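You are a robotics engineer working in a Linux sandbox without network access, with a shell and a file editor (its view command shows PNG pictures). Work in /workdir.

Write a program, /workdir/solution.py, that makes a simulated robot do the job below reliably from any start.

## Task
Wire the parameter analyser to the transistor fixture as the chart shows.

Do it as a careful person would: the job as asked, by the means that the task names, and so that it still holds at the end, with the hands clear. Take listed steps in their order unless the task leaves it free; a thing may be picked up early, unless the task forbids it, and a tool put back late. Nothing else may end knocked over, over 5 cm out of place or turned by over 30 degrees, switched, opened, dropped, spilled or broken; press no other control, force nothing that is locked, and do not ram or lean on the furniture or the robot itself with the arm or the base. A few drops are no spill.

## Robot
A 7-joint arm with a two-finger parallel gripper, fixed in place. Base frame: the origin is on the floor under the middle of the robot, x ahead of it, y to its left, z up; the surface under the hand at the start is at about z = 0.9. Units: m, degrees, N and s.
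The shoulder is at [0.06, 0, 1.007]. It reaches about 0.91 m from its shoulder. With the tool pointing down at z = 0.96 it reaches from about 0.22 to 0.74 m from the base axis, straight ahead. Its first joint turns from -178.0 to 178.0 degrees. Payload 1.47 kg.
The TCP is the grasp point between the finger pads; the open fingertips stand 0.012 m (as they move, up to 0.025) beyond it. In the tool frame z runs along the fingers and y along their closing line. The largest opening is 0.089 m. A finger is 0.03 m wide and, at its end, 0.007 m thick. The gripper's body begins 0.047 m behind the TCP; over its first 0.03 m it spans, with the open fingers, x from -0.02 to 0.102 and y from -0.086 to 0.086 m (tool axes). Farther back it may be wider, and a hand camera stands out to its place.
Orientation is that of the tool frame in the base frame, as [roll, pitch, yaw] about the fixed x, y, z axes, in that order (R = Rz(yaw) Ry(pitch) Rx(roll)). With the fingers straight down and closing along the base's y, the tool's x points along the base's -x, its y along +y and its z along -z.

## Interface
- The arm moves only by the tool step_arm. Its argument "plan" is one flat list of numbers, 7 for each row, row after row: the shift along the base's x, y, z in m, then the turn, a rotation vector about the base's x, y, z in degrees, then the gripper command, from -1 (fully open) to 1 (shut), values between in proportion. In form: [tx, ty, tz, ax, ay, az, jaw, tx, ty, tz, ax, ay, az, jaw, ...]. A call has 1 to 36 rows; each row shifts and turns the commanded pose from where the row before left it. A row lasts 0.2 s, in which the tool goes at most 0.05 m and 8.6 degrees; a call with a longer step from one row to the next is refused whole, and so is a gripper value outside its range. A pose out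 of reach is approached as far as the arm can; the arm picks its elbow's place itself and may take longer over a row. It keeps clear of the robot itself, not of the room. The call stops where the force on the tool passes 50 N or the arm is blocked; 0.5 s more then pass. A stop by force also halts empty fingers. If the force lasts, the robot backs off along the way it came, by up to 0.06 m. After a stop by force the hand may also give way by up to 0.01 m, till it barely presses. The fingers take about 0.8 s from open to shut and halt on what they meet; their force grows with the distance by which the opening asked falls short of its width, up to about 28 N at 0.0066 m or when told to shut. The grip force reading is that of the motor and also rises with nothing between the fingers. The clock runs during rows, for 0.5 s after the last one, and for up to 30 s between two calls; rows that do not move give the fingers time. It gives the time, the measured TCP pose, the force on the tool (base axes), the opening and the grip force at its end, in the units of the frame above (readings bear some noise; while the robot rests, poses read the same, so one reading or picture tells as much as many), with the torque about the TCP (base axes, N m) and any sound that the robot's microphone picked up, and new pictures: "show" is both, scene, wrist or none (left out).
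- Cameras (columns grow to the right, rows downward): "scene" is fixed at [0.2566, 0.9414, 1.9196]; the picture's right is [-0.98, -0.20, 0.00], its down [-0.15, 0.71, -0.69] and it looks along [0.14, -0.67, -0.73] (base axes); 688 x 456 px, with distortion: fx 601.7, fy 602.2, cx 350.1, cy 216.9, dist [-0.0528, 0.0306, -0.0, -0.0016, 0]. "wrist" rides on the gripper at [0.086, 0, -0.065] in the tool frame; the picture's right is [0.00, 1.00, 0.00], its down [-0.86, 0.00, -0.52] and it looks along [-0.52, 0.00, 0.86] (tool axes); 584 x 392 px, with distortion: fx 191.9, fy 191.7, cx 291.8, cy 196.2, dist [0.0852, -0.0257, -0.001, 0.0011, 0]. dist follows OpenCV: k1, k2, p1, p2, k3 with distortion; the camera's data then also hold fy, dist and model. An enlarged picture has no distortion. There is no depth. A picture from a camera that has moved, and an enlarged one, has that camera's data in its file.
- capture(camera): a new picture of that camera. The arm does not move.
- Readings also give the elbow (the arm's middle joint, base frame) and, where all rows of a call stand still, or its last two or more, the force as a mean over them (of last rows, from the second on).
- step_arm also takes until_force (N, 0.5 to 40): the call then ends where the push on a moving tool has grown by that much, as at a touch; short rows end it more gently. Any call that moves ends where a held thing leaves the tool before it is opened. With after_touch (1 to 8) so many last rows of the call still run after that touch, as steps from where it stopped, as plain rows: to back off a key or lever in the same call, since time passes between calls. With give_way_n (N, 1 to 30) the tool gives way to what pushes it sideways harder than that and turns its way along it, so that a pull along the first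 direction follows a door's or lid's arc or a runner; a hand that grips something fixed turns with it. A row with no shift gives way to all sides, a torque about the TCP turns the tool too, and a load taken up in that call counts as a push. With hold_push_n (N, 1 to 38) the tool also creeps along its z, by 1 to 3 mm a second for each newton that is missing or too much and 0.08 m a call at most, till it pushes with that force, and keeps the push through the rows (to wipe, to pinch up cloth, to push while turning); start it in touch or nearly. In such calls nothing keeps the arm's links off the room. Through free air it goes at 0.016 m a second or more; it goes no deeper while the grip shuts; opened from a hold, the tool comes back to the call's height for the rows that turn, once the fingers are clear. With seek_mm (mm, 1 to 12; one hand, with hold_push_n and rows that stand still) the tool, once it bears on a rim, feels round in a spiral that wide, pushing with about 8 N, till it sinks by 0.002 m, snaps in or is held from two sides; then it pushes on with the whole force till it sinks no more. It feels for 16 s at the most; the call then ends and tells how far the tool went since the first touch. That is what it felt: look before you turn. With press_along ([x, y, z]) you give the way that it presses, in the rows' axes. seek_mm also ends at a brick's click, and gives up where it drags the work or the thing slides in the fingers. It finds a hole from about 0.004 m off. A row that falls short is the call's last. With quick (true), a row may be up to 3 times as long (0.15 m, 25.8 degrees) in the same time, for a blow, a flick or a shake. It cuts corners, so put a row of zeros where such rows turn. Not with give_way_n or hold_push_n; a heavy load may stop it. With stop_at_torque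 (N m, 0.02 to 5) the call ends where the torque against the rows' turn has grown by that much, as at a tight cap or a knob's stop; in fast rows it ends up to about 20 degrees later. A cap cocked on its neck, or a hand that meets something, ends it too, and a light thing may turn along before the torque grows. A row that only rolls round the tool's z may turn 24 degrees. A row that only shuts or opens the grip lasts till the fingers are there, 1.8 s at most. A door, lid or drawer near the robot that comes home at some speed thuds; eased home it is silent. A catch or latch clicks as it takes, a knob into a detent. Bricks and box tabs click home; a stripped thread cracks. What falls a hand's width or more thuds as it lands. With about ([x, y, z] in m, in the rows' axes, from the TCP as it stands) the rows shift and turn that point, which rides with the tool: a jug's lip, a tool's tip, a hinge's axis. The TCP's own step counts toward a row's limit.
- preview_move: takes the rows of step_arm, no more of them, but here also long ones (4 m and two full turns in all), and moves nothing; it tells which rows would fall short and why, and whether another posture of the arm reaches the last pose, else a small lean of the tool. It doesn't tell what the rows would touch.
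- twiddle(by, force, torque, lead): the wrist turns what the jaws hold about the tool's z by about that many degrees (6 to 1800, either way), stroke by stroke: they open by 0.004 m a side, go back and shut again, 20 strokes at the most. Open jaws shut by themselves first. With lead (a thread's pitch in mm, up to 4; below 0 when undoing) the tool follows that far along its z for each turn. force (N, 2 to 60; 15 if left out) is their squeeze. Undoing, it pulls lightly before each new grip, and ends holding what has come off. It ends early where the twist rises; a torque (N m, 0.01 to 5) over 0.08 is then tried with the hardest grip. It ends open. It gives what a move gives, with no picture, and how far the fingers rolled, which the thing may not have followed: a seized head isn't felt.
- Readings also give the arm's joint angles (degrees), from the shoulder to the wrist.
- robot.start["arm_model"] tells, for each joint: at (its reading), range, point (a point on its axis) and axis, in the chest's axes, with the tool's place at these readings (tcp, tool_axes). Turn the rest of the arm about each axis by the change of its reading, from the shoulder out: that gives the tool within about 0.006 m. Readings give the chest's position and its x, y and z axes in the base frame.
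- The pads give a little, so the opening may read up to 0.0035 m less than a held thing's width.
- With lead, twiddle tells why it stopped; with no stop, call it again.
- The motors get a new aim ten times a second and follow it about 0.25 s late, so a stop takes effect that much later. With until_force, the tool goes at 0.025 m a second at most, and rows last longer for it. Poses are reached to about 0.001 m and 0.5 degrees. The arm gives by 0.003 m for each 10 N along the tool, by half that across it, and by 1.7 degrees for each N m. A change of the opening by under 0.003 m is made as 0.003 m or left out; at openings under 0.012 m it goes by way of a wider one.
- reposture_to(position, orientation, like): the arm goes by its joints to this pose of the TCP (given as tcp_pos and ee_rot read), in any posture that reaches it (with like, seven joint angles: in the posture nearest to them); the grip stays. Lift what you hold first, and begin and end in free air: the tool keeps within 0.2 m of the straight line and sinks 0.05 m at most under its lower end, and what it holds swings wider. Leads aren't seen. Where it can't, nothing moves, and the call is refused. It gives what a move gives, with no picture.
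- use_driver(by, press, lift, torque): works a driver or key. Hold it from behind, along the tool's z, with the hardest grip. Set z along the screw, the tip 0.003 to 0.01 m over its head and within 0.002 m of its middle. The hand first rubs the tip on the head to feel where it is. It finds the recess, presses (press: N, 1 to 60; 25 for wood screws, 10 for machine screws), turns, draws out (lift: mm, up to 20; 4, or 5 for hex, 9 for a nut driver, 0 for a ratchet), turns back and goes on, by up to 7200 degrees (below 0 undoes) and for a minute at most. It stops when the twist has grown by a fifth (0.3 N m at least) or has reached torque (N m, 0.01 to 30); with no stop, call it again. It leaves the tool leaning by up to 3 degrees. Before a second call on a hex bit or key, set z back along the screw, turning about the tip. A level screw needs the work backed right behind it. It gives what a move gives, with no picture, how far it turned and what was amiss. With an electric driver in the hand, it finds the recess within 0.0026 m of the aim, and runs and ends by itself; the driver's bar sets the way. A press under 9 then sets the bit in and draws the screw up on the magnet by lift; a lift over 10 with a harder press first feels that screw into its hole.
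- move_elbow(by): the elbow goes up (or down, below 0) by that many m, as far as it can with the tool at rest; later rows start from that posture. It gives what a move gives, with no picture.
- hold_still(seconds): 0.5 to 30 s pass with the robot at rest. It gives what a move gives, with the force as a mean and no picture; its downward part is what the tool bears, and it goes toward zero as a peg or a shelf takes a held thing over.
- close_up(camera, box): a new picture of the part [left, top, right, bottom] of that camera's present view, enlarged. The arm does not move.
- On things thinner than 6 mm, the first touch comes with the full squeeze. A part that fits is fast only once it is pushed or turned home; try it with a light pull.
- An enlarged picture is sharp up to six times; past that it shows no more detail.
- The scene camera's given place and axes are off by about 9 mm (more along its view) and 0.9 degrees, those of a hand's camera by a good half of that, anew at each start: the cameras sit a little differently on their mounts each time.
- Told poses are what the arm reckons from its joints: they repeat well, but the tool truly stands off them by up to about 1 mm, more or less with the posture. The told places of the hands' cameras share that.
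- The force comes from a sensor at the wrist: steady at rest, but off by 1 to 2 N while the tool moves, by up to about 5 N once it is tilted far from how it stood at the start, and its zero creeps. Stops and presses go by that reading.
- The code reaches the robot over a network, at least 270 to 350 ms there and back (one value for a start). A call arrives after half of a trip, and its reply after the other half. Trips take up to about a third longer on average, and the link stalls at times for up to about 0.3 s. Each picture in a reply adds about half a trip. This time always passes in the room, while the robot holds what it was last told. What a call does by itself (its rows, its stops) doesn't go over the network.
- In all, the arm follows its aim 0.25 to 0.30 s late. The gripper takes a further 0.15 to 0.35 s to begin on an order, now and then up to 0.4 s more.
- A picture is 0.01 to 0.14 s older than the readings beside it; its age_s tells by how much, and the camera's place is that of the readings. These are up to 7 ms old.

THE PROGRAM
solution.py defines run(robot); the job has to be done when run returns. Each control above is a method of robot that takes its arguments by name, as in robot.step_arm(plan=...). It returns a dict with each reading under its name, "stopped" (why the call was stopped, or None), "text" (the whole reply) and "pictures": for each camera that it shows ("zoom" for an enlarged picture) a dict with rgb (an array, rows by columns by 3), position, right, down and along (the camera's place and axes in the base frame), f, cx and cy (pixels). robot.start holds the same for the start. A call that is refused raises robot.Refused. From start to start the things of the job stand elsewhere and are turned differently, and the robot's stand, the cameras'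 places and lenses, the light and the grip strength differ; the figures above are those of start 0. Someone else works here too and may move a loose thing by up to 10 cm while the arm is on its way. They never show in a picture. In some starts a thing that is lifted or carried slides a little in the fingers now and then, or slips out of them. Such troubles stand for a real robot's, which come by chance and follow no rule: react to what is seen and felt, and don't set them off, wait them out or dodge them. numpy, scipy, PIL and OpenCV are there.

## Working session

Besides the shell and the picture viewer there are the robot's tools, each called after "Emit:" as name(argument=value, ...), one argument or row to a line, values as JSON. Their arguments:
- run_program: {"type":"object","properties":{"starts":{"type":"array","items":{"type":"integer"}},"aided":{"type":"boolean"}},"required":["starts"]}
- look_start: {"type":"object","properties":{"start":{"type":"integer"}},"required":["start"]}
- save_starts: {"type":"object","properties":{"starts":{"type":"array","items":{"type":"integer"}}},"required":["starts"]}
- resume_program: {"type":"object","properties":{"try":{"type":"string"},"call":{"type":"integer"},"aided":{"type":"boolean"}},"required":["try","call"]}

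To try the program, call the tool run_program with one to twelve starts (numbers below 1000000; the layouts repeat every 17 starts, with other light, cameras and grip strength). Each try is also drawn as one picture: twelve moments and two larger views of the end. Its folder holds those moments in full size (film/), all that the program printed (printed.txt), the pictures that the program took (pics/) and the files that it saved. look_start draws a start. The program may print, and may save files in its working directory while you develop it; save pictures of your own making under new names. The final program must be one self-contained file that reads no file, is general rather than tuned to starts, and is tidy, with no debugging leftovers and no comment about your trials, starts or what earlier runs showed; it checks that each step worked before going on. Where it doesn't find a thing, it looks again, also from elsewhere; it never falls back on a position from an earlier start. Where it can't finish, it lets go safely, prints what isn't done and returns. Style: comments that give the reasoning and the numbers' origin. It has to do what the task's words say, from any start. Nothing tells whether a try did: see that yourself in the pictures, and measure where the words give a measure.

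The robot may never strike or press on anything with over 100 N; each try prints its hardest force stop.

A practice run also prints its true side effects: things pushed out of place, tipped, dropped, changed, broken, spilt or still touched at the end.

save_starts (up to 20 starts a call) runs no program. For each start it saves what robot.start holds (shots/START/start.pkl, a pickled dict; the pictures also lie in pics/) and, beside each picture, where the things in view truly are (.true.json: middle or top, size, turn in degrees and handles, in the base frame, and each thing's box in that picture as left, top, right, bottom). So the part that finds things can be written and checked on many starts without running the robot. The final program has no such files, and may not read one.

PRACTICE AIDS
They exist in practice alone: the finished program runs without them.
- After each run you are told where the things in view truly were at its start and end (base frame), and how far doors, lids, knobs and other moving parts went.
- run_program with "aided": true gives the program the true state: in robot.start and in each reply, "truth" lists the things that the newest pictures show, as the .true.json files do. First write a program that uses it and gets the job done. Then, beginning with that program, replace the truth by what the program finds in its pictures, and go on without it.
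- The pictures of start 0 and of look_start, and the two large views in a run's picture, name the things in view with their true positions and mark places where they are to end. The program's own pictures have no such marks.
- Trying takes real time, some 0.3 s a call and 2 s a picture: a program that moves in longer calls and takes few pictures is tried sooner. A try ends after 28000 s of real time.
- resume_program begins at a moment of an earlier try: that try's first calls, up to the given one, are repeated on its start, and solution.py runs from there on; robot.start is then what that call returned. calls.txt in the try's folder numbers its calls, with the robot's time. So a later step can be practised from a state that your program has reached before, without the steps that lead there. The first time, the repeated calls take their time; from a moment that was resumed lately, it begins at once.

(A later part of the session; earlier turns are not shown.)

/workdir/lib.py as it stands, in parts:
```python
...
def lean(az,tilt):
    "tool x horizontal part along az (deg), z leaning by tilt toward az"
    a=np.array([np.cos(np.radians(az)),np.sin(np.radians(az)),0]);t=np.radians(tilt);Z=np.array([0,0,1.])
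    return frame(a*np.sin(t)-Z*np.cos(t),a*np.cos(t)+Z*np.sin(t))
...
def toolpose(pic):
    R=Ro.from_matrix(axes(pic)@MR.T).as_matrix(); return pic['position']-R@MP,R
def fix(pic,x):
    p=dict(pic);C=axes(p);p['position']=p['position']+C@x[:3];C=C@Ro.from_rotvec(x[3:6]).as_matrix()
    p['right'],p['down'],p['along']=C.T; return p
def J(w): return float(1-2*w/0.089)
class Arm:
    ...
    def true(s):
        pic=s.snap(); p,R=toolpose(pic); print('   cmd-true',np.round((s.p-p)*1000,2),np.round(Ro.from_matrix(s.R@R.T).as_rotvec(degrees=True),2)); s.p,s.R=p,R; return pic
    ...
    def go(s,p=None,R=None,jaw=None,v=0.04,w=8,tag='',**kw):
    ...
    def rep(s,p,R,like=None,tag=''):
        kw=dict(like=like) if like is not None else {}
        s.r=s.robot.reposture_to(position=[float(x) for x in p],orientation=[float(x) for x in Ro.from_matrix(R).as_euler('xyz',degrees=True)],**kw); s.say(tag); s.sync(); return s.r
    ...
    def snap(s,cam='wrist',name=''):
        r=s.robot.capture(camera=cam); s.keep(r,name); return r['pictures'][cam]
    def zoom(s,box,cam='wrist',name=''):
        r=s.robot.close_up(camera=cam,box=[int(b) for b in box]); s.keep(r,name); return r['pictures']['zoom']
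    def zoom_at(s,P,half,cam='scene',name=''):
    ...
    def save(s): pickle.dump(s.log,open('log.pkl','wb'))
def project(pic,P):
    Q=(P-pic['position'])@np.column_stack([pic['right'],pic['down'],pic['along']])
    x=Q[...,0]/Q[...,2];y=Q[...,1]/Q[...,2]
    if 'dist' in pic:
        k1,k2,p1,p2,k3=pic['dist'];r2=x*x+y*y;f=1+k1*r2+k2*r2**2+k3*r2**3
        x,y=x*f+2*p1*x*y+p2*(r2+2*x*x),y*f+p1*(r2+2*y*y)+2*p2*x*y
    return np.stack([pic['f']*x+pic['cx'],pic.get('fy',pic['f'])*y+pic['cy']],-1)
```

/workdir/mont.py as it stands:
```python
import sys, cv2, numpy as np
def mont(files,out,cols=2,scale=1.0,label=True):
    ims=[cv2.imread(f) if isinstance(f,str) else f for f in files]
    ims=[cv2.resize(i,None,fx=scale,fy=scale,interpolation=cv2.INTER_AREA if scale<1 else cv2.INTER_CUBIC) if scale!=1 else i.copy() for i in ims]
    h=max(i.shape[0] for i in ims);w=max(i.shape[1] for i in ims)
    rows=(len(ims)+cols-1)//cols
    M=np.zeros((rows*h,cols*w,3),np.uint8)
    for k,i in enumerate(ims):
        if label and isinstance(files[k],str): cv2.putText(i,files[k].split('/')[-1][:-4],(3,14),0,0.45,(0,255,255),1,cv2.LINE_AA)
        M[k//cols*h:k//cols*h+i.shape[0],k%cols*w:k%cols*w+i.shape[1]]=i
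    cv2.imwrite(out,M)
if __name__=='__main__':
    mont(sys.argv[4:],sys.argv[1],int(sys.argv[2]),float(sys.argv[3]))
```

View /workdir/v/a.png

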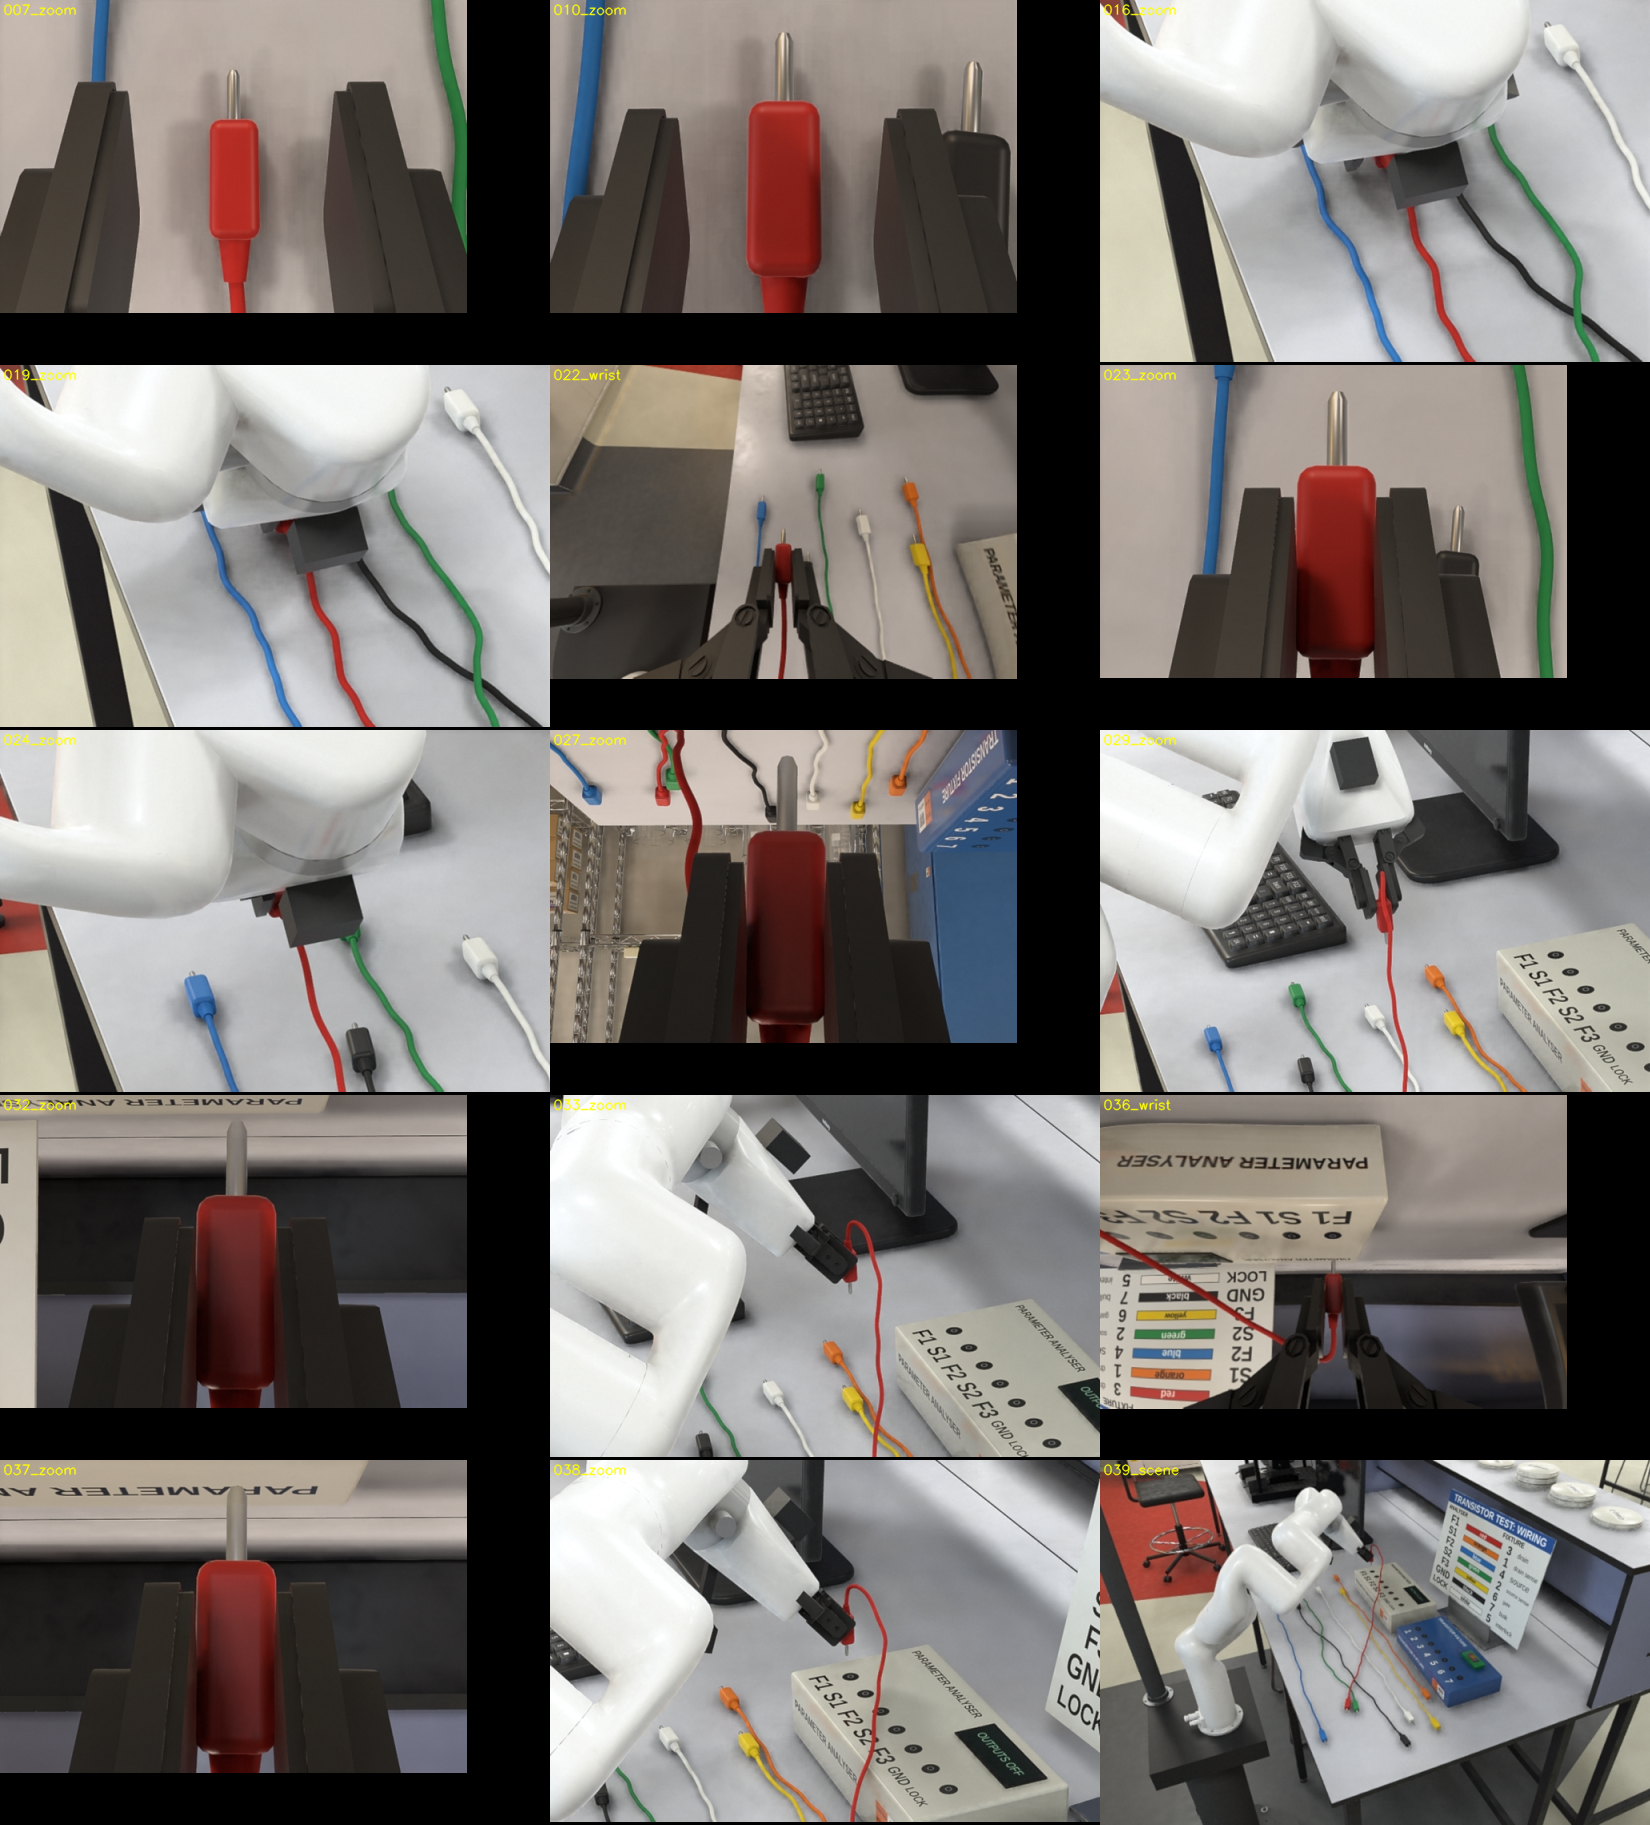

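```bash
cd /workdir && cat > m1.py <<'EOF'
from lib import *
np.set_printoptions(precision=4,suppress=True,linewidth=200)
X=np.array([.0006,-.0028,.0033,.0008,-.0006,.0016])
L=pickle.load(open('runs/004_start1/log.pkl','rb'))
Z=[l for l in L if l['cam']=='zoom' and l['pic']['f']<1500]
def ortho(pic,O,a,b,ss,ts):
    S,T=np.meshgrid(ss,ts,indexing='ij');P=O+S[...,None]*a+T[...,None]*b
    uv=project(pic,P).astype(np.float32)
    return cv2.remap(pic['rgb'],uv[...,0],uv[...,1],cv2.INTER_CUBIC)
ims=[]
for l in Z[:2]:
    for z in (0.9065,0.911):
        im=ortho(fix(l['pic'],X),np.array([0.334,0.245,z]),np.array([0,1,0]),np.array([1,0,0]),np.arange(0.035,-0.035,-1e-4),np.arange(-0.015,0.015,1e-4))
        red=(im[...,0].astype(int)-im[...,1])>50
        w=red.sum(1); rows=np.where(w>100)[0]; print(z,'body',35-rows[0]/10,35-rows[-1]/10,'w',np.median(w[rows])/10,'c',np.where(red[rows[50:-50]])[1].mean()/10-15)
        im[::50,:12]=0; ims.append(im[...,::-1])
cv2.imwrite('v/a.png',np.hstack(ims))
for l in Z: print(l['pic']['f'],toolpose(l['pic'])[0])
EOF
python3 m1.py
```

```text
0.9065 body 14.2 -15.5 w 13.4 c 0.25903737259343096
0.911 body 13.600000000000001 -15.299999999999997 w 13.0 c 0.25053019265015486
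0.9065 body 14.0 -15.799999999999997 w 13.2 c 0.18206598079040326
0.911 body 13.2 -15.5 w 12.7 c 0.21687419314538126
941.7 [0.3333 0.2276 1.0086]
941.7 [0.3338 0.2263 0.9419]
941.7 [0.3339 0.2264 1.0293]
941.7 [0.4508 0.2387 1.0792]
941.7 [0.4999 0.2403 1.08  ]
941.7 [0.6004 0.245  1.0403]
```

View /workdir/v/a.png

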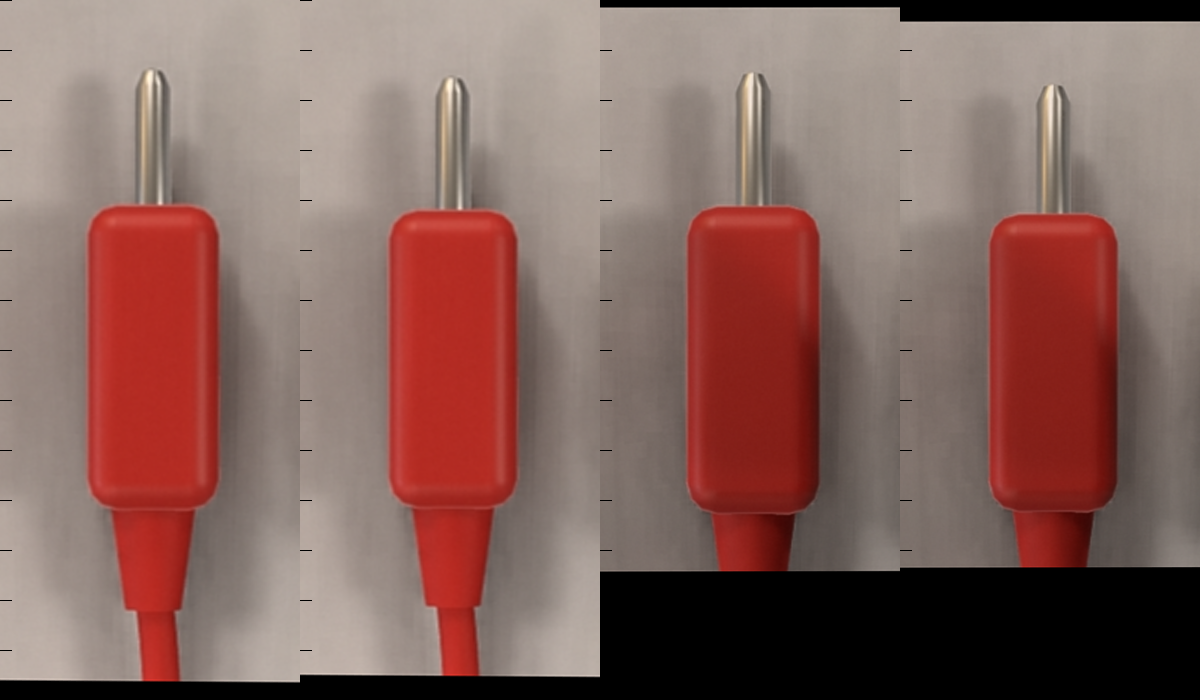

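```bash
cd /workdir
python3 - <<'EOF'
from lib import *
np.set_printoptions(precision=4,suppress=True,linewidth=200)
L=pickle.load(open('runs/004_start1/log.pkl','rb'))
l=[l for l in L if l['cam']=='wrist'][4]; p,R=toolpose(l['pic']); print(p,l['w'])
print(R.T@(np.array([p[0],0.273,0.9065])-p), R.T@[0,1,0])
EOF
cat > exp3.py <<'EOF'
def run(robot):
    A=Arm(robot); A.jaw=1
    Z=np.array([0,0,1.])
    tip=np.array([0.0138,0,0.0495]); S=np.array([0.6245,0.2448,0.970])
    R=lean(180,-40); A.true()
    G=S-R@tip
    A.go(G+Z*0.004,R); A.true(); A.go(G+Z*0.004,R); A.true(); A.zoom_at(S,50,'wrist')
    for k in range(11):
        A.go(A.p-Z*0.002,R,tag=f'depth {(G-A.p)[2]*1000+2:.1f}'); 
        if abs(A.r['wrist_force'][2])>30: break
        if k in (2,6): A.zoom_at(S,50,'wrist')
    A.zoom_at(S,50,'wrist');A.zoom_at(S,58)
    A.go(jaw=J(0.026)); A.zoom_at(S,50,'wrist')
    A.go(A.p-R[:,2]*0.05); A.snap();A.zoom_at(S,58);A.snap('scene')
    A.save()
EOF
cat lib.py exp3.py > solution.py
```

```text
[0.334  0.2259 0.9286] 0.0131
[0.0133 0.0002 0.0503] [0.6425 0.0033 0.7663]
```

```bash
cd /workdir && sed -i 's/tip=np.array(\[0.0138,0,0.0495\])/tip=np.array([0.0133,0,0.0503])/' exp3.py && cat lib.py exp3.py > solution.py; tail -2 runs/004_start1/calls.txt
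```

```text
33 32.4 s close_up
34 32.8 s capture
```

Emit:
resume_program(
  try="004_start1",
  call=34,
)

```text
start 1: the program ran to its end; ended at 56 s after 28 calls; force stops 0; side effects: none; picture: runs/005_start1/film.png
truly, at the start (base frame, m): red lead middle [0.335, -0.087, 0.902]; red plug middle [0.334, 0.245, 0.906], turned 0.0 degrees; red plug middle [0.335, -0.419, 0.906], turned -180.0 degrees; orange lead middle [0.545, 0.034, 0.902]; orange plug middle [0.537, 0.366, 0.906], turned 1.0 degrees; orange plug middle [0.55, -0.298, 0.906], turned -179.0 degrees; blue lead middle [0.289, 0.002, 0.902]; blue plug middle [0.299, 0.334, 0.906], turned -2.0 degrees; blue plug middle [0.275, -0.33, 0.906], turned 178.0 degrees; green lead middle [0.382, 0.055, 0.903]; green plug middle [0.396, 0.386, 0.906], turned -4.0 degrees; green plug middle [0.358, -0.274, 0.906], turned 174.0 degrees; yellow lead middle [0.523, -0.065, 0.902]; yellow plug middle [0.524, 0.267, 0.906], turned 0.0 degrees; yellow plug middle [0.524, -0.397, 0.906], turned -180.0 degrees; black lead middle [0.402, -0.087, 0.902]
truly, at the end (base frame, m): red lead middle [0.528, 0.016, 0.952]; red plug middle [0.625, 0.244, 0.984], turned 90.0 degrees; red plug middle [0.36, -0.255, 0.907], turned 154.0 degrees; orange lead middle [0.545, 0.034, 0.902]; orange plug middle [0.537, 0.366, 0.906], turned 1.0 degrees; orange plug middle [0.55, -0.298, 0.906], turned -179.0 degrees; blue lead middle [0.289, 0.002, 0.902]; blue plug middle [0.275, -0.33, 0.906], turned 178.0 degrees; green lead middle [0.386, 0.057, 0.903]; green plug middle [0.376, -0.269, 0.906], turned 169.0 degrees; yellow lead middle [0.523, -0.065, 0.902]; yellow plug middle [0.524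, 0.267, 0.906], turned 0.0 degrees; yellow plug middle [0.524, -0.397, 0.906], turned -180.0 degrees; black lead middle [0.402, -0.087, 0.902]; black plug middle [0.367, 0.24, 0.906], turned -7.0 degrees; black plug middle [0.439, -0.416, 0.906], turned -174.0 degrees
0.2, 0.3] M [-0.01, 0.12, 0.01] w 0.0131 28.2 q [-49.4, 43.8, 97.5, 115.1, -84.9, 63.1, -101.9] None []
   cmd-true [-0.22 -0.29  0.09] [-0.28 -0.15  0.1 ]
depth -1.9 t 38.3 [0.6017, 0.2442, 1.0191] [-179.5, 40.2, -179.4] F [0.7, -0.1, 0.3] M [-0.02, 0.13, 0.0] w 0.0131 28.1 q [-49.3, 43.7, 97.3, 115.4, -85.3, 62.9, -102.2] None []
depth 0.1 t 39.4 [0.602, 0.2444, 1.0169] [-179.5, 40.2, -179.3] F [0.4, -0.2, 0.2] M [-0.01, 0.09, 0.02] w 0.0131 28.2 q [-49.2, 43.7, 97.0, 115.6, -85.5, 62.8, -102.0] None []
depth 2.1 t 40.4 [0.6027, 0.2443, 1.0154] [-179.5, 40.4, -179.4] F [2.2, -0.3, 1.9] M [0.03, 0.05, 0.05] w 0.0131 28.4 q [-49.2, 43.7, 96.8, 115.7, -85.9, 62.5, -101.6] None []
depth 4.1 t 41.8 [0.6024, 0.2436, 1.0141] [-179.6, 40.6, -179.3] F [2.9, 0.6, 2.5] M [0.06, -0.07, 0.07] w 0.0131 27.6 q [-49.4, 43.7, 96.7, 116.0, -86.3, 62.2, -101.4] None []
depth 6.1 t 42.9 [0.6026, 0.2439, 1.0117] [-179.8, 40.5, -179.5] F [2.1, -0.5, 3.3] M [0.05, -0.01, 0.06] w 0.0131 27.5 q [-49.2, 43.8, 96.4, 116.1, -86.4, 62.1, -101.1] None []
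depth 8.1 t 43.9 [0.6025, 0.244, 1.0102] [-179.9, 40.5, -179.7] F [3.1, -0.1, 3.9] M [-0.03, -0.1, -0.01] w 0.0131 28.2 q [-49.2, 43.8, 96.2, 116.3, -86.6, 61.9, -100.8] None []
depth 10.1 t 45.0 [0.6024, 0.2438, 1.0094] [-179.9, 40.6, -179.7] F [2.9, -0.7, 5.6] M [-0.03, -0.1, 0.01] w 0.0131 27.9 q [-49.2, 43.7, 96.1, 116.4, -86.8, 61.8, -100.6] None []
depth 12.1 t 46.4 [0.6025, 0.2438, 1.0089] [-179.9, 40.7, -179.8] F [2.4, -1.0, 6.9] M [-0.06, -0.15, -0.02] w 0.0131 28.2 q [-49.1, 43.7, 96.0, 116.5, -87.0, 61.7, -100.4] None []
depth 14.1 t 47.5 [0.6024, 0.2438, 1.0077] [179.9, 40.9, -179.8] F [2.7, -0.6, 8.9] M [-0.01, -0.23, 0.01] w 0.0131 28.0 q [-49.3, 43.7, 95.9, 116.8, -87.3, 61.3, -100.1] None []
depth 16.1 t 48.5 [0.6024, 0.244, 1.0064] [-179.8, 40.7, -179.7] F [0.6, -1.9, 8.8] M [-0.07, -0.15, -0.01] w 0.0131 28.0 q [-49.0, 43.7, 95.7, 116.6, -87.2, 61.4, -100.2] None []
depth 18.1 t 49.5 [0.6025, 0.2439, 1.0042] [-179.8, 40.8, -179.7] F [1.7, -2.3, 9.3] M [-0.1, -0.16, -0.02] w 0.0131 27.2 q [-48.9, 43.7, 95.4, 116.9, -87.5, 61.2, -99.8] None ['heard: snap']
 t 52.7 [0.6024, 0.2439, 1.0041] [-179.8, 40.9, -179.7] F [0.2, -0.2, 0.5] M [-0.02, 0.08, 0.01] w 0.0259 0.0 q [-49.0, 43.5, 95.4, 116.9, -87.5, 61.1, -99.7] None ['mean force: [0.54, -0.28, 0.79]']
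 t 54.4 [0.5692, 0.244, 1.0378] [-179.9, 40.1, -179.7] F [0.6, -0.1, 0.8] M [-0.02, 0.13, 0.01] w 0.0259 0.0 q [-55.6, 41.9, 105.1, 119.6, -81.6, 64.4, -101.4] None []
```

```bash
cd /workdir && P=runs/005_start1/pics; ls $P | grep png | tr '\n' ' '; python3 mont.py v/a.png 3 0.7 $(ls $P/*.png | tail -9); head -8 runs/005_start1/printed.txt
```

```text
040_scene.png 041_wrist.png 043_wrist.png 045_wrist.png 046_scene.png 047_zoom.png 051_zoom.png 057_zoom.png 063_zoom.png 064_zoom.png 067_zoom.png 069_wrist.png 070_zoom.png 071_scene.png    cmd-true [-0.27 -1.19  0.11] [ 0.05 -0.15 -0.05]
 t 34.5 [0.6018, 0.2444, 1.0211] [-179.5, 40.2, -179.8] F [0.4, -0.3, 0.3] M [0.0, 0.1, 0.03] w 0.0131 27.9 q [-49.1, 43.4, 97.4, 115.1, -85.1, 63.5, -101.9] None []
   cmd-true [ 0.01 -0.34  0.18] [0.39 0.12 0.1 ]
 t 35.9 [0.6021, 0.2441, 1.0212] [179.6, 39.9, 179.6] F [0.5, -0.2, 0.3] M [-0.01, 0.12, 0.01] w 0.0131 28.2 q [-49.4, 43.8, 97.5, 115.1, -84.9, 63.1, -101.9] None []
   cmd-true [-0.22 -0.29  0.09] [-0.28 -0.15  0.1 ]
depth -1.9 t 38.3 [0.6017, 0.2442, 1.0191] [-179.5, 40.2, -179.4] F [0.7, -0.1, 0.3] M [-0.02, 0.13, 0.0] w 0.0131 28.1 q [-49.3, 43.7, 97.3, 115.4, -85.3, 62.9, -102.2] None []
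depth 0.1 t 39.4 [0.602, 0.2444, 1.0169] [-179.5, 40.2, -179.3] F [0.4, -0.2, 0.2] M [-0.01, 0.09, 0.02] w 0.0131 28.2 q [-49.2, 43.7, 97.0, 115.6, -85.5, 62.8, -102.0] None []
depth 2.1 t 40.4 [0.6027, 0.2443, 1.0154] [-179.5, 40.4, -179.4] F [2.2, -0.3, 1.9] M [0.03, 0.05, 0.05] w 0.0131 28.4 q [-49.2, 43.7, 96.8, 115.7, -85.9, 62.5, -101.6] None []
```

View /workdir/v/a.png

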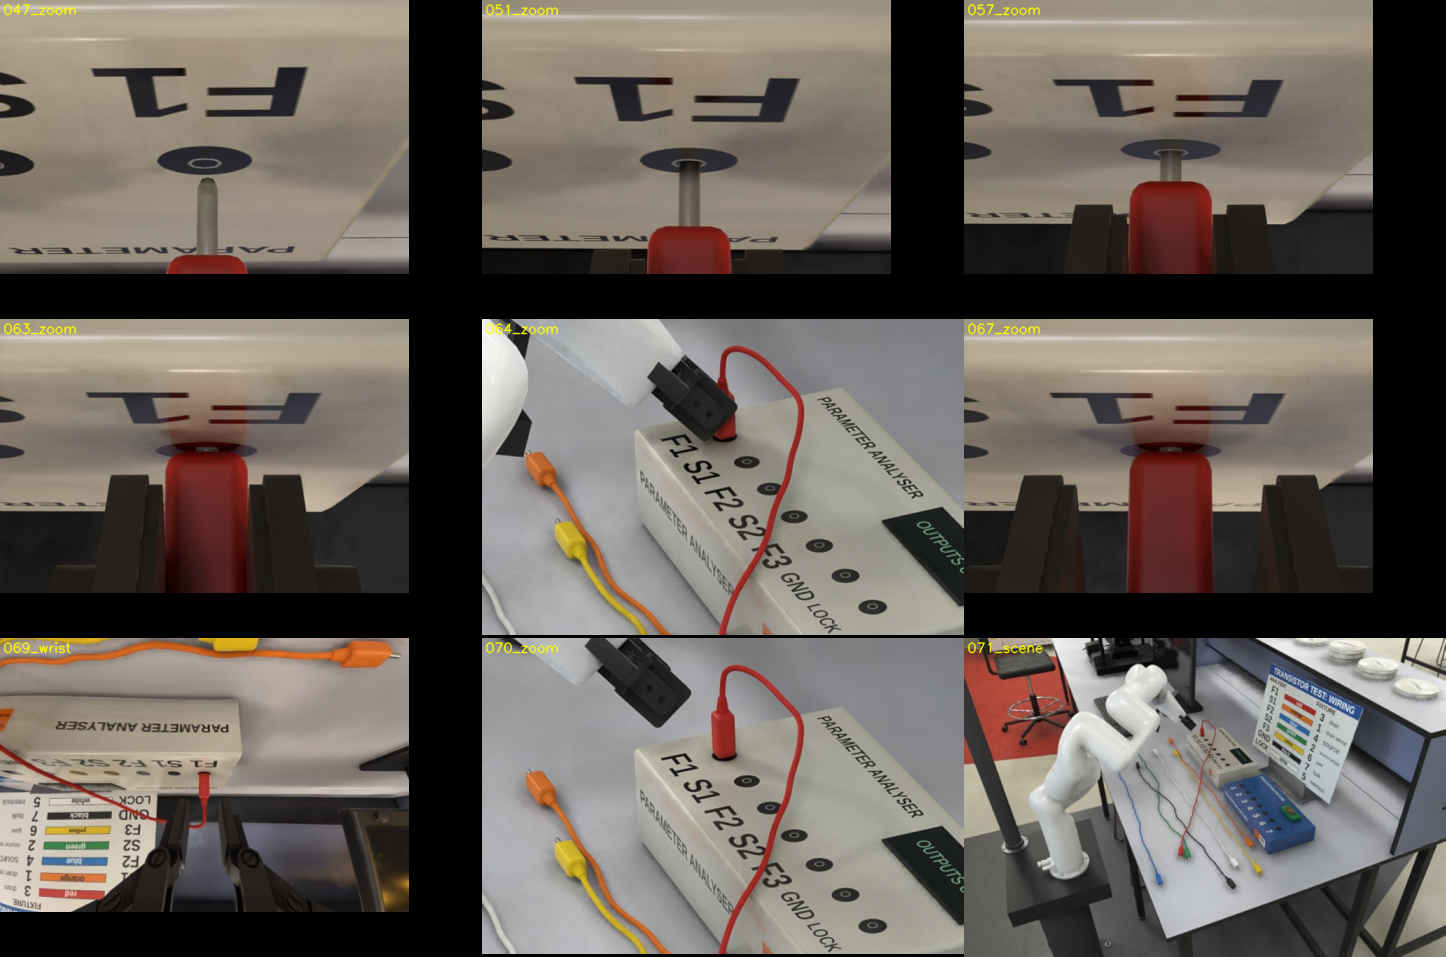

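```bash
cd /workdir
cat > exp3.py <<'EOF'
def run(robot):
    A=Arm(robot); A.jaw=1
    A.say=lambda tag='': print(tag,A.r['tcp_pos'],A.r['wrist_force'],A.r['gripper_width'],(A.r['stopped'] or '')[:30],A.r.get('heard','')) if tag else None
    Z=np.array([0,0,1.])
    tip=np.array([0.0133,0,0.0503]); S=np.array([0.6245,0.2448,0.970])
    R=lean(180,-40); A.true()
    G=S-R@tip
    A.go(G+Z*0.004,R); A.true()
    for dx,dy in ((1,0),(2,0),(3,0),(4,0),(-1,0),(-2,0),(-3,0),(-4,0),(0,1),(0,2),(0,3),(0,-1),(0,-2),(0,-3),(6,0)):
        o=np.array([dx,dy,0])*1e-3
        A.go(G+o+Z*0.004); 
        A.go(G+o-Z*0.006,v=0.002); p,Rr=toolpose(A.snap()); print(dx,dy,'tip',np.round((p+Rr@tip-S)*1000,1),A.r['wrist_force'],A.r['stopped'])
        A.go(G+o+Z*0.004)
    A.zoom_at(S,50,'wrist')
    A.go(G+Z*0.004)
    A.go(G-Z*0.014,v=0.003,tag='14')
    for k in range(8):
        A.go(A.p-Z*0.002,R,tag=f'depth {(G-A.p)[2]*1000+2:.1f}'); p,Rr=toolpose(A.snap()); print('   tip',np.round((p+Rr@tip-S)*1000,1))
        if abs(A.r['wrist_force'][2])>25: break
    A.zoom_at(S,50,'wrist')
    for k in range(14):
        A.go(A.p+Z*0.002,R,tag=f'depth {(G-A.p)[2]*1000-2:.1f}'); p,Rr=toolpose(A.snap()); print('   tip',np.round((p+Rr@tip-S)*1000,1))
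    A.zoom_at(S,50,'wrist')
EOF
cat lib.py exp3.py > solution.py
```

```text
(no output)
```

Emit:
resume_program(
  try="004_start1",
  call=34,
)

```text
start 1: the program ran to its end; ended at 132 s after 99 calls; force stops 0; side effects: iv red lead a is still touched; picture: runs/006_start1/film.png
truly, at the start (base frame, m): red lead middle [0.335, -0.087, 0.902]; red plug middle [0.334, 0.245, 0.906], turned 0.0 degrees; red plug middle [0.335, -0.419, 0.906], turned -180.0 degrees; orange lead middle [0.545, 0.034, 0.902]; orange plug middle [0.537, 0.366, 0.906], turned 1.0 degrees; orange plug middle [0.55, -0.298, 0.906], turned -179.0 degrees; blue lead middle [0.289, 0.002, 0.902]; blue plug middle [0.299, 0.334, 0.906], turned -2.0 degrees; blue plug middle [0.275, -0.33, 0.906], turned 178.0 degrees; green lead middle [0.382, 0.055, 0.903]; green plug middle [0.396, 0.386, 0.906], turned -4.0 degrees; green plug middle [0.358, -0.274, 0.906], turned 174.0 degrees; yellow lead middle [0.523, -0.065, 0.902]; yellow plug middle [0.524, 0.267, 0.906], turned 0.0 degrees; yellow plug middle [0.524, -0.397, 0.906], turned -180.0 degrees; black lead middle [0.402, -0.087, 0.902]
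truly, at the end (base frame, m): red lead middle [0.526, 0.016, 0.956]; red plug middle [0.626, 0.243, 1.006], turned 89.0 degrees; red plug middle [0.36, -0.255, 0.907], turned 154.0 degrees; orange lead middle [0.545, 0.034, 0.902]; orange plug middle [0.537, 0.366, 0.906], turned 1.0 degrees; orange plug middle [0.55, -0.298, 0.906], turned -179.0 degrees; blue lead middle [0.289, 0.002, 0.902]; blue plug middle [0.275, -0.33, 0.906], turned 178.0 degrees; green lead middle [0.386, 0.057, 0.903]; green plug middle [0.376, -0.269, 0.906], turned 169.0 degrees; yellow lead middle [0.523, -0.065, 0.902]; yellow plug middle [0.524, 0.267, 0.906], turned 0.0 degrees; yellow plug middle [0.524, -0.397, 0.906], turned -180.0 degrees; black lead middle [0.402, -0.087, 0.902]; black plug middle [0.367, 0.24, 0.906], turned -7.0 degrees; black plug middle [0.439, -0.416, 0.906], turned -174.0 degrees
   cmd-true [-0.47 -1.11  0.1 ] [ 0.05 -0.14 -0.06]
   cmd-true [ 0.21 -0.48 -0.05] [0.39 0.14 0.08]
1 0 tip [ 1.  -0.1 -5. ] [0.0, -0.4, 3.5] None
2 0 tip [ 1.  -0.3 -5.6] [-1.0, -0.3, 3.5] None
3 0 tip [2.8 0.1 0.3] [-3.9, -2.7, 11.1] None
4 0 tip [ 4.4 -0.6  0.6] [-2.1, -3.1, 10.8] None
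-1 0 tip [ 0.6 -0.1 -4.4] [4.1, 0.9, 4.4] None
-2 0 tip [-0.2 -0.3 -5.9] [2.7, -0.4, 3.3] None
-3 0 tip [-1.8 -0.8 -4.8] [2.4, -1.3, 5.0] None
-4 0 tip [-2.5 -0.5 -4.5] [1.3, -1.1, 6.0] None
0 1 tip [0.3 1.1 0.2] [-2.5, -3.8, 12.3] None
0 2 tip [0.7 1.5 0.1] [-2.9, -3.9, 12.0] None
0 3 tip [0.6 2.7 0.3] [-2.8, -3.7, 12.6] None
0 -1 tip [ 0.2 -1.3  0. ] [-2.7, -4.1, 14.5] None
0 -2 tip [ 0.4 -2.5  0.2] [-2.9, -4.0, 14.2] None
0 -3 tip [-0.2 -3.3  0. ] [-4.4, -4.5, 14.8] None
6 0 tip [ 5.8 -0.4  0.2] [-4.5, -4.0, 14.0] None
14 [0.6008, 0.245, 1.0164] [-6.5, -6.2, 25.7] 0.0131  
depth 16.0 [0.6007, 0.2453, 1.0162] [-7.7, -6.4, 29.2] 0.0134  
   tip [ 0.3  1.4 -0. ]
depth 14.0 [0.601, 0.2454, 1.0163] [-6.6, -5.9, 26.0] 0.0134  
   tip [ 0.5  1.7 -0.3]
depth 12.0 [0.601, 0.2452, 1.0163] [-4.9, -5.0, 22.6] 0.0134  
   tip [ 0.5  1.7 -0.4]
depth 10.0 [0.6011, 0.2451, 1.0164] [-3.8, -4.4, 19.8] 0.0134  
   tip [ 0.2  1.2 -0.1]
depth 8.0 [0.6013, 0.2451, 1.0165] [-3.2, -3.3, 16.6] 0.0134  
   tip [ 0.2  1.5 -0.1]
depth 6.0 [0.6013, 0.2453, 1.0167] [-2.5, -2.6, 13.7] 0.0134  
   tip [ 0.2  1.5 -0.3]
depth 4.0 [0.6015, 0.2452, 1.0168] [-1.9, -1.6, 10.7] 0.0134  
   tip [ 0.1  1.3 -0.2]
depth 2.0 [0.6017, 0.245, 1.0168] [-1.2, -0.9, 7.4] 0.0131  
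   tip [ 0.1  1.3 -0.4]
depth 0.0 [0.6019, 0.2446, 1.0168] [-0.6, 0.0, 4.6] 0.0131  
   tip [ 0.1  1.  -0.4]
depth -2.0 [0.6015, 0.2442, 1.0168] [0.2, 0.3, 2.5] 0.0131  
   tip [-0.4  0.4 -0.3]
depth -4.0 [0.6025, 0.2434, 1.0174] [0.5, -0.1, 0.6] 0.0131  
   tip [0.5 0.  0.6]
depth -6.0 [0.6023, 0.2438, 1.0199] [0.0, -0.4, 0.1] 0.0131  
   tip [ 0.5 -0.   2.4]
depth -8.0 [0.6022, 0.2438, 1.0219] [0.3, -0.8, 0.2] 0.0131  
   tip [ 0.4 -0.2  4.6]
depth -10.0 [0.6021, 0.2439, 1.0238] [0.5, -0.6, -0.1] 0.0131  
   tip [ 0.4 -0.   6.7]
depth -12.0 [0.6023, 0.2438, 1.0257] [0.6, -0.7, 0.1] 0.0131  
   tip [ 0.3 -0.1  8.5]
```

```bash
cd /workdir; cat runs/006*/printed.txt
```

```text
   cmd-true [-0.47 -1.11  0.1 ] [ 0.05 -0.14 -0.06]
   cmd-true [ 0.21 -0.48 -0.05] [0.39 0.14 0.08]
1 0 tip [ 1.  -0.1 -5. ] [0.0, -0.4, 3.5] None
2 0 tip [ 1.  -0.3 -5.6] [-1.0, -0.3, 3.5] None
3 0 tip [2.8 0.1 0.3] [-3.9, -2.7, 11.1] None
4 0 tip [ 4.4 -0.6  0.6] [-2.1, -3.1, 10.8] None
-1 0 tip [ 0.6 -0.1 -4.4] [4.1, 0.9, 4.4] None
-2 0 tip [-0.2 -0.3 -5.9] [2.7, -0.4, 3.3] None
-3 0 tip [-1.8 -0.8 -4.8] [2.4, -1.3, 5.0] None
-4 0 tip [-2.5 -0.5 -4.5] [1.3, -1.1, 6.0] None
0 1 tip [0.3 1.1 0.2] [-2.5, -3.8, 12.3] None
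0 2 tip [0.7 1.5 0.1] [-2.9, -3.9, 12.0] None
0 3 tip [0.6 2.7 0.3] [-2.8, -3.7, 12.6] None
0 -1 tip [ 0.2 -1.3  0. ] [-2.7, -4.1, 14.5] None
0 -2 tip [ 0.4 -2.5  0.2] [-2.9, -4.0, 14.2] None
0 -3 tip [-0.2 -3.3  0. ] [-4.4, -4.5, 14.8] None
6 0 tip [ 5.8 -0.4  0.2] [-4.5, -4.0, 14.0] None
14 [0.6008, 0.245, 1.0164] [-6.5, -6.2, 25.7] 0.0131  
depth 16.0 [0.6007, 0.2453, 1.0162] [-7.7, -6.4, 29.2] 0.0134  
   tip [ 0.3  1.4 -0. ]
depth 14.0 [0.601, 0.2454, 1.0163] [-6.6, -5.9, 26.0] 0.0134  
   tip [ 0.5  1.7 -0.3]
depth 12.0 [0.601, 0.2452, 1.0163] [-4.9, -5.0, 22.6] 0.0134  
   tip [ 0.5  1.7 -0.4]
depth 10.0 [0.6011, 0.2451, 1.0164] [-3.8, -4.4, 19.8] 0.0134  
   tip [ 0.2  1.2 -0.1]
depth 8.0 [0.6013, 0.2451, 1.0165] [-3.2, -3.3, 16.6] 0.0134  
   tip [ 0.2  1.5 -0.1]
depth 6.0 [0.6013, 0.2453, 1.0167] [-2.5, -2.6, 13.7] 0.0134  
   tip [ 0.2  1.5 -0.3]
depth 4.0 [0.6015, 0.2452, 1.0168] [-1.9, -1.6, 10.7] 0.0134  
   tip [ 0.1  1.3 -0.2]
depth 2.0 [0.6017, 0.245, 1.0168] [-1.2, -0.9, 7.4] 0.0131  
   tip [ 0.1  1.3 -0.4]
depth 0.0 [0.6019, 0.2446, 1.0168] [-0.6, 0.0, 4.6] 0.0131  
   tip [ 0.1  1.  -0.4]
depth -2.0 [0.6015, 0.2442, 1.0168] [0.2, 0.3, 2.5] 0.0131  
   tip [-0.4  0.4 -0.3]
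depth -4.0 [0.6025, 0.2434, 1.0174] [0.5, -0.1, 0.6] 0.0131  
   tip [0.5 0.  0.6]
depth -6.0 [0.6023, 0.2438, 1.0199] [0.0, -0.4, 0.1] 0.0131  
   tip [ 0.5 -0.   2.4]
depth -8.0 [0.6022, 0.2438, 1.0219] [0.3, -0.8, 0.2] 0.0131  
   tip [ 0.4 -0.2  4.6]
depth -10.0 [0.6021, 0.2439, 1.0238] [0.5, -0.6, -0.1] 0.0131  
   tip [ 0.4 -0.   6.7]
depth -12.0 [0.6023, 0.2438, 1.0257] [0.6, -0.7, 0.1] 0.0131  
   tip [ 0.3 -0.1  8.5]
```

```bash
cd /workdir && P=runs/006_start1/pics; ls $P | grep zoom.png | tr '\n' ' '; python3 mont.py v/a.png 3 0.9 runs/005_start1/pics/047_zoom.png $(ls $P/*zoom.png | sed -n '1p;3p')
```

```text
117_zoom.png 122_zoom.png 155_zoom.png 
```

View /workdir/v/a.png

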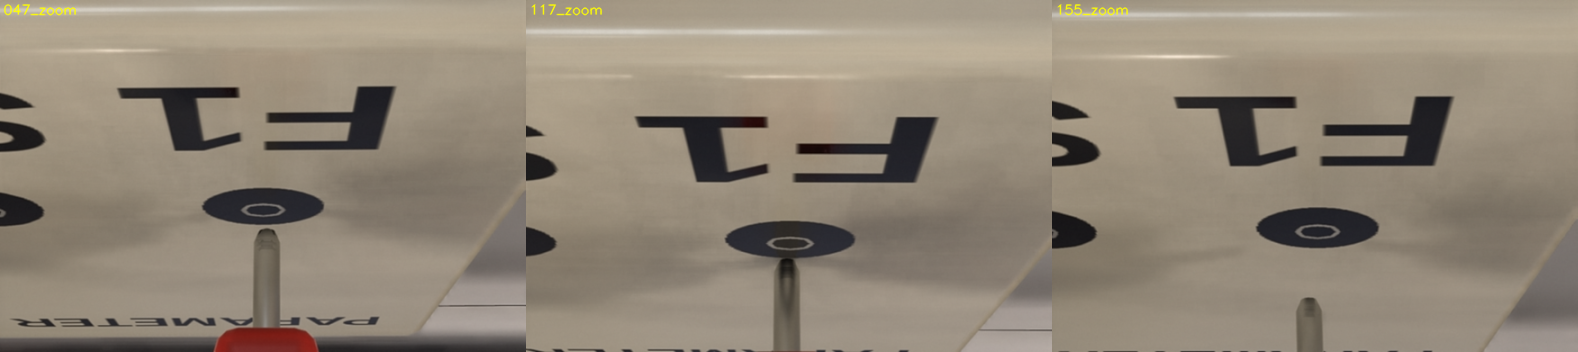

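```bash
cd /workdir
cat > exp4.py <<'EOF'
def run(robot):
    A=Arm(robot)
    A.say=lambda tag='': print(tag,A.r['tcp_pos'],A.r['wrist_force'],A.r['gripper_width'],(A.r['stopped'] or '')[:30],A.r.get('heard',''),A.r['joint angles'])
    al=30
    Z=np.array([0,0,1.]); yaw=100; a=np.array([np.cos(np.radians(yaw)),np.sin(np.radians(yaw)),0]); C=np.array([0.596,0.314,0.9065])
    A.rep([0.45,0,1.25],lean(0,30),like=[0,-20,0,80,0,80,0]); A.snap(); A.zoom([146,30,438,226])
    A.go([0.42,0.0,0.99],lean(0,75)); A.snap(); A.zoom([46,130,338,326]);A.zoom([246,130,538,326]);A.go([0.45,0,1.15],lean(0,30))
    R=lean(yaw,al)
    corner=np.array([-0.015,0,0.024])
    G=C+a*(-0.012)+Z*(0.001-0.0065)-R@corner
    A.go(G+Z*0.12,R,J(0.03)); A.true()
    A.go(G,R,until_force=5); A.go(jaw=1); A.snap()
    A.go(A.p+Z*0.02)
    for k in range(6):
        A.go(A.p+np.array([-0.04,0,0]),until_force=8)
        if k%2: A.zoom_at([0.6,0,0.9],200)
    for k in range(6):
        A.go(A.p+np.array([0,0.03,0.01]),until_force=8)
        if k%2: A.zoom_at([0.6,0,0.9],200)
    A.snap('scene')
EOF
cat lib.py exp4.py > solution.py
```

```text
(no output)
```

Emit:
run_program(
  starts=[14],
)

```text
start 14: the program ran to its end; ended at 58 s after 34 calls; force stops 0; side effects: none; picture: runs/007_start14/film.png
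truly, at the start (base frame, m): red lead middle [0.38, 0.038, 0.902]; red plug middle [0.385, 0.371, 0.906], turned -1.0 degrees; red plug middle [0.376, -0.293, 0.906], turned 179.0 degrees; orange lead middle [0.501, -0.05, 0.902]; orange plug middle [0.517, 0.281, 0.906], turned -4.0 degrees; orange plug middle [0.483, -0.382, 0.906], turned 177.0 degrees; blue lead middle [0.347, -0.003, 0.902]; blue plug middle [0.346, 0.329, 0.906], turned 0.0 degrees; blue plug middle [0.344, -0.335, 0.906], turned 180.0 degrees; green lead middle [0.487, 0.116, 0.902]; green plug middle [0.521, 0.446, 0.906], turned -4.0 degrees; green plug middle [0.453, -0.214, 0.906], turned 174.0 degrees; yellow lead middle [0.65, -0.013, 0.902]; yellow plug middle [0.596, 0.314, 0.906], turned 10.0 degrees; yellow plug middle [0.706, -0.341, 0.908], turned -171.0 degrees; black lead middle [0.464, 0.043, 0.902]
truly, at the end (base frame, m): red lead middle [0.38, 0.038, 0.902]; red plug middle [0.385, 0.371, 0.906], turned -1.0 degrees; red plug middle [0.376, -0.293, 0.906], turned 179.0 degrees; orange lead middle [0.501, -0.05, 0.902]; orange plug middle [0.517, 0.281, 0.906], turned -4.0 degrees; orange plug middle [0.483, -0.382, 0.906], turned 177.0 degrees; blue lead middle [0.347, -0.003, 0.902]; blue plug middle [0.344, -0.335, 0.906], turned 180.0 degrees; green lead middle [0.487, 0.116, 0.902]; green plug middle [0.521, 0.446, 0.906], turned -4.0 degrees; green plug middle [0.453, -0.214, 0.906], turned 174.0 degrees; yellow lead middle [0.65, -0.013, 0.902]; yellow plug middle [0.596, 0.314, 0.906], turned 10.0 degrees; yellow plug middle [0.706, -0.341, 0.908], turned -171.0 degrees; black lead middle [0.464, 0.043, 0.902]; black plug middle [0.506, 0.373, 0.906], turned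 -6.0 degrees
 [0.4501, -0.0001, 1.25] [-0.1, 0.4, 0.0] 0.0888   [0.0, -33.5, -0.1, 111.7, 0.1, 72.0, -0.3]
 [0.4202, -0.0002, 0.9908] [0.3, 0.9, 0.1] 0.0888   [31.1, -70.0, -57.8, 176.4, -149.1, 27.0, 100.6]
 [0.4503, -0.0002, 1.1502] [0.2, 0.3, -0.5] 0.0888   [41.5, -46.0, -26.2, 130.9, -30.9, 64.2, 24.8]
 [0.599, 0.3023, 1.0505] [-0.1, -0.3, 0.4] 0.03   [150.5, -46.1, -102.9, 79.6, -18.6, 71.9, -60.3]
   cmd-true [-0.61 -1.07 -0.78] [-0.2  -0.2   0.27]
 [0.598, 0.302, 0.9867] [-0.4, 0.0, 1.6] 0.03 stopped in row 3: the force on  [148.0, -49.2, -104.3, 88.5, -21.6, 63.3, -60.7]
 [0.5973, 0.3023, 0.9866] [-0.1, 0.1, 0.4] 0.0   [147.9, -49.2, -104.2, 88.7, -21.6, 63.2, -60.7]
 [0.5975, 0.3015, 1.0061] [-0.2, 0.0, 0.3] 0.0   [148.1, -48.3, -103.2, 86.5, -20.9, 65.7, -60.3]
 [0.5574, 0.3023, 1.0062] [-0.7, 0.2, 0.4] 0.0   [140.1, -44.9, -97.5, 97.6, -19.5, 61.2, -58.4]
 [0.5178, 0.3019, 1.0067] [-0.4, 0.1, 0.5] 0.0   [132.3, -42.5, -91.1, 106.9, -18.2, 58.0, -57.0]
 [0.4784, 0.3024, 1.0068] [-0.3, -0.2, 0.4] 0.0   [124.4, -41.0, -83.7, 115.5, -17.3, 55.0, -54.9]
 [0.4379, 0.3019, 1.0071] [-0.4, 0.4, 0.3] 0.0   [116.5, -41.0, -75.5, 123.5, -16.9, 52.7, -52.1]
 [0.3979, 0.302, 1.0074] [-0.4, 0.1, 0.6] 0.0   [109.6, -42.2, -67.6, 130.6, -17.1, 50.9, -48.8]
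 [0.3584, 0.3023, 1.0073] [-0.2, -0.1, 0.5] 0.0   [103.8, -44.3, -60.2, 137.1, -17.4, 49.7, -45.0]
 [0.3579, 0.3327, 1.0173] [-0.2, 0.4, 0.5] 0.0   [109.0, -40.1, -61.5, 133.4, -14.9, 48.5, -43.9]
 [0.3578, 0.3622, 1.027] [-0.7, 0.2, 0.4] 0.0   [114.6, -35.9, -63.6, 129.3, -12.3, 47.8, -43.3]
 [0.3575, 0.3924, 1.0373] [-0.5, 0.3, 0.7] 0.0   [120.7, -31.7, -66.6, 124.8, -9.3, 47.4, -43.0]
 [0.3576, 0.4223, 1.0473] [-0.5, 0.2, 0.2] 0.0   [128.4, -28.2, -71.6, 119.8, -7.2, 47.6, -42.4]
 [0.3575, 0.4524, 1.0574] [0.0, 0.2, 0.2] 0.0   [137.6, -24.3, -78.6, 114.2, -4.1, 48.2, -42.6]
 [0.3575, 0.4827, 1.0674] [-0.5, 0.2, 0.4] 0.0   [149.9, -22.2, -88.4, 108.1, -2.8, 49.4, -41.7]
```

```bash
cd /workdir && P=runs/007_start14/pics; python3 mont.py v/a.png 3 0.8 $(ls $P/*.png | sed -n '3,8p')
```

```text
(no output)
```

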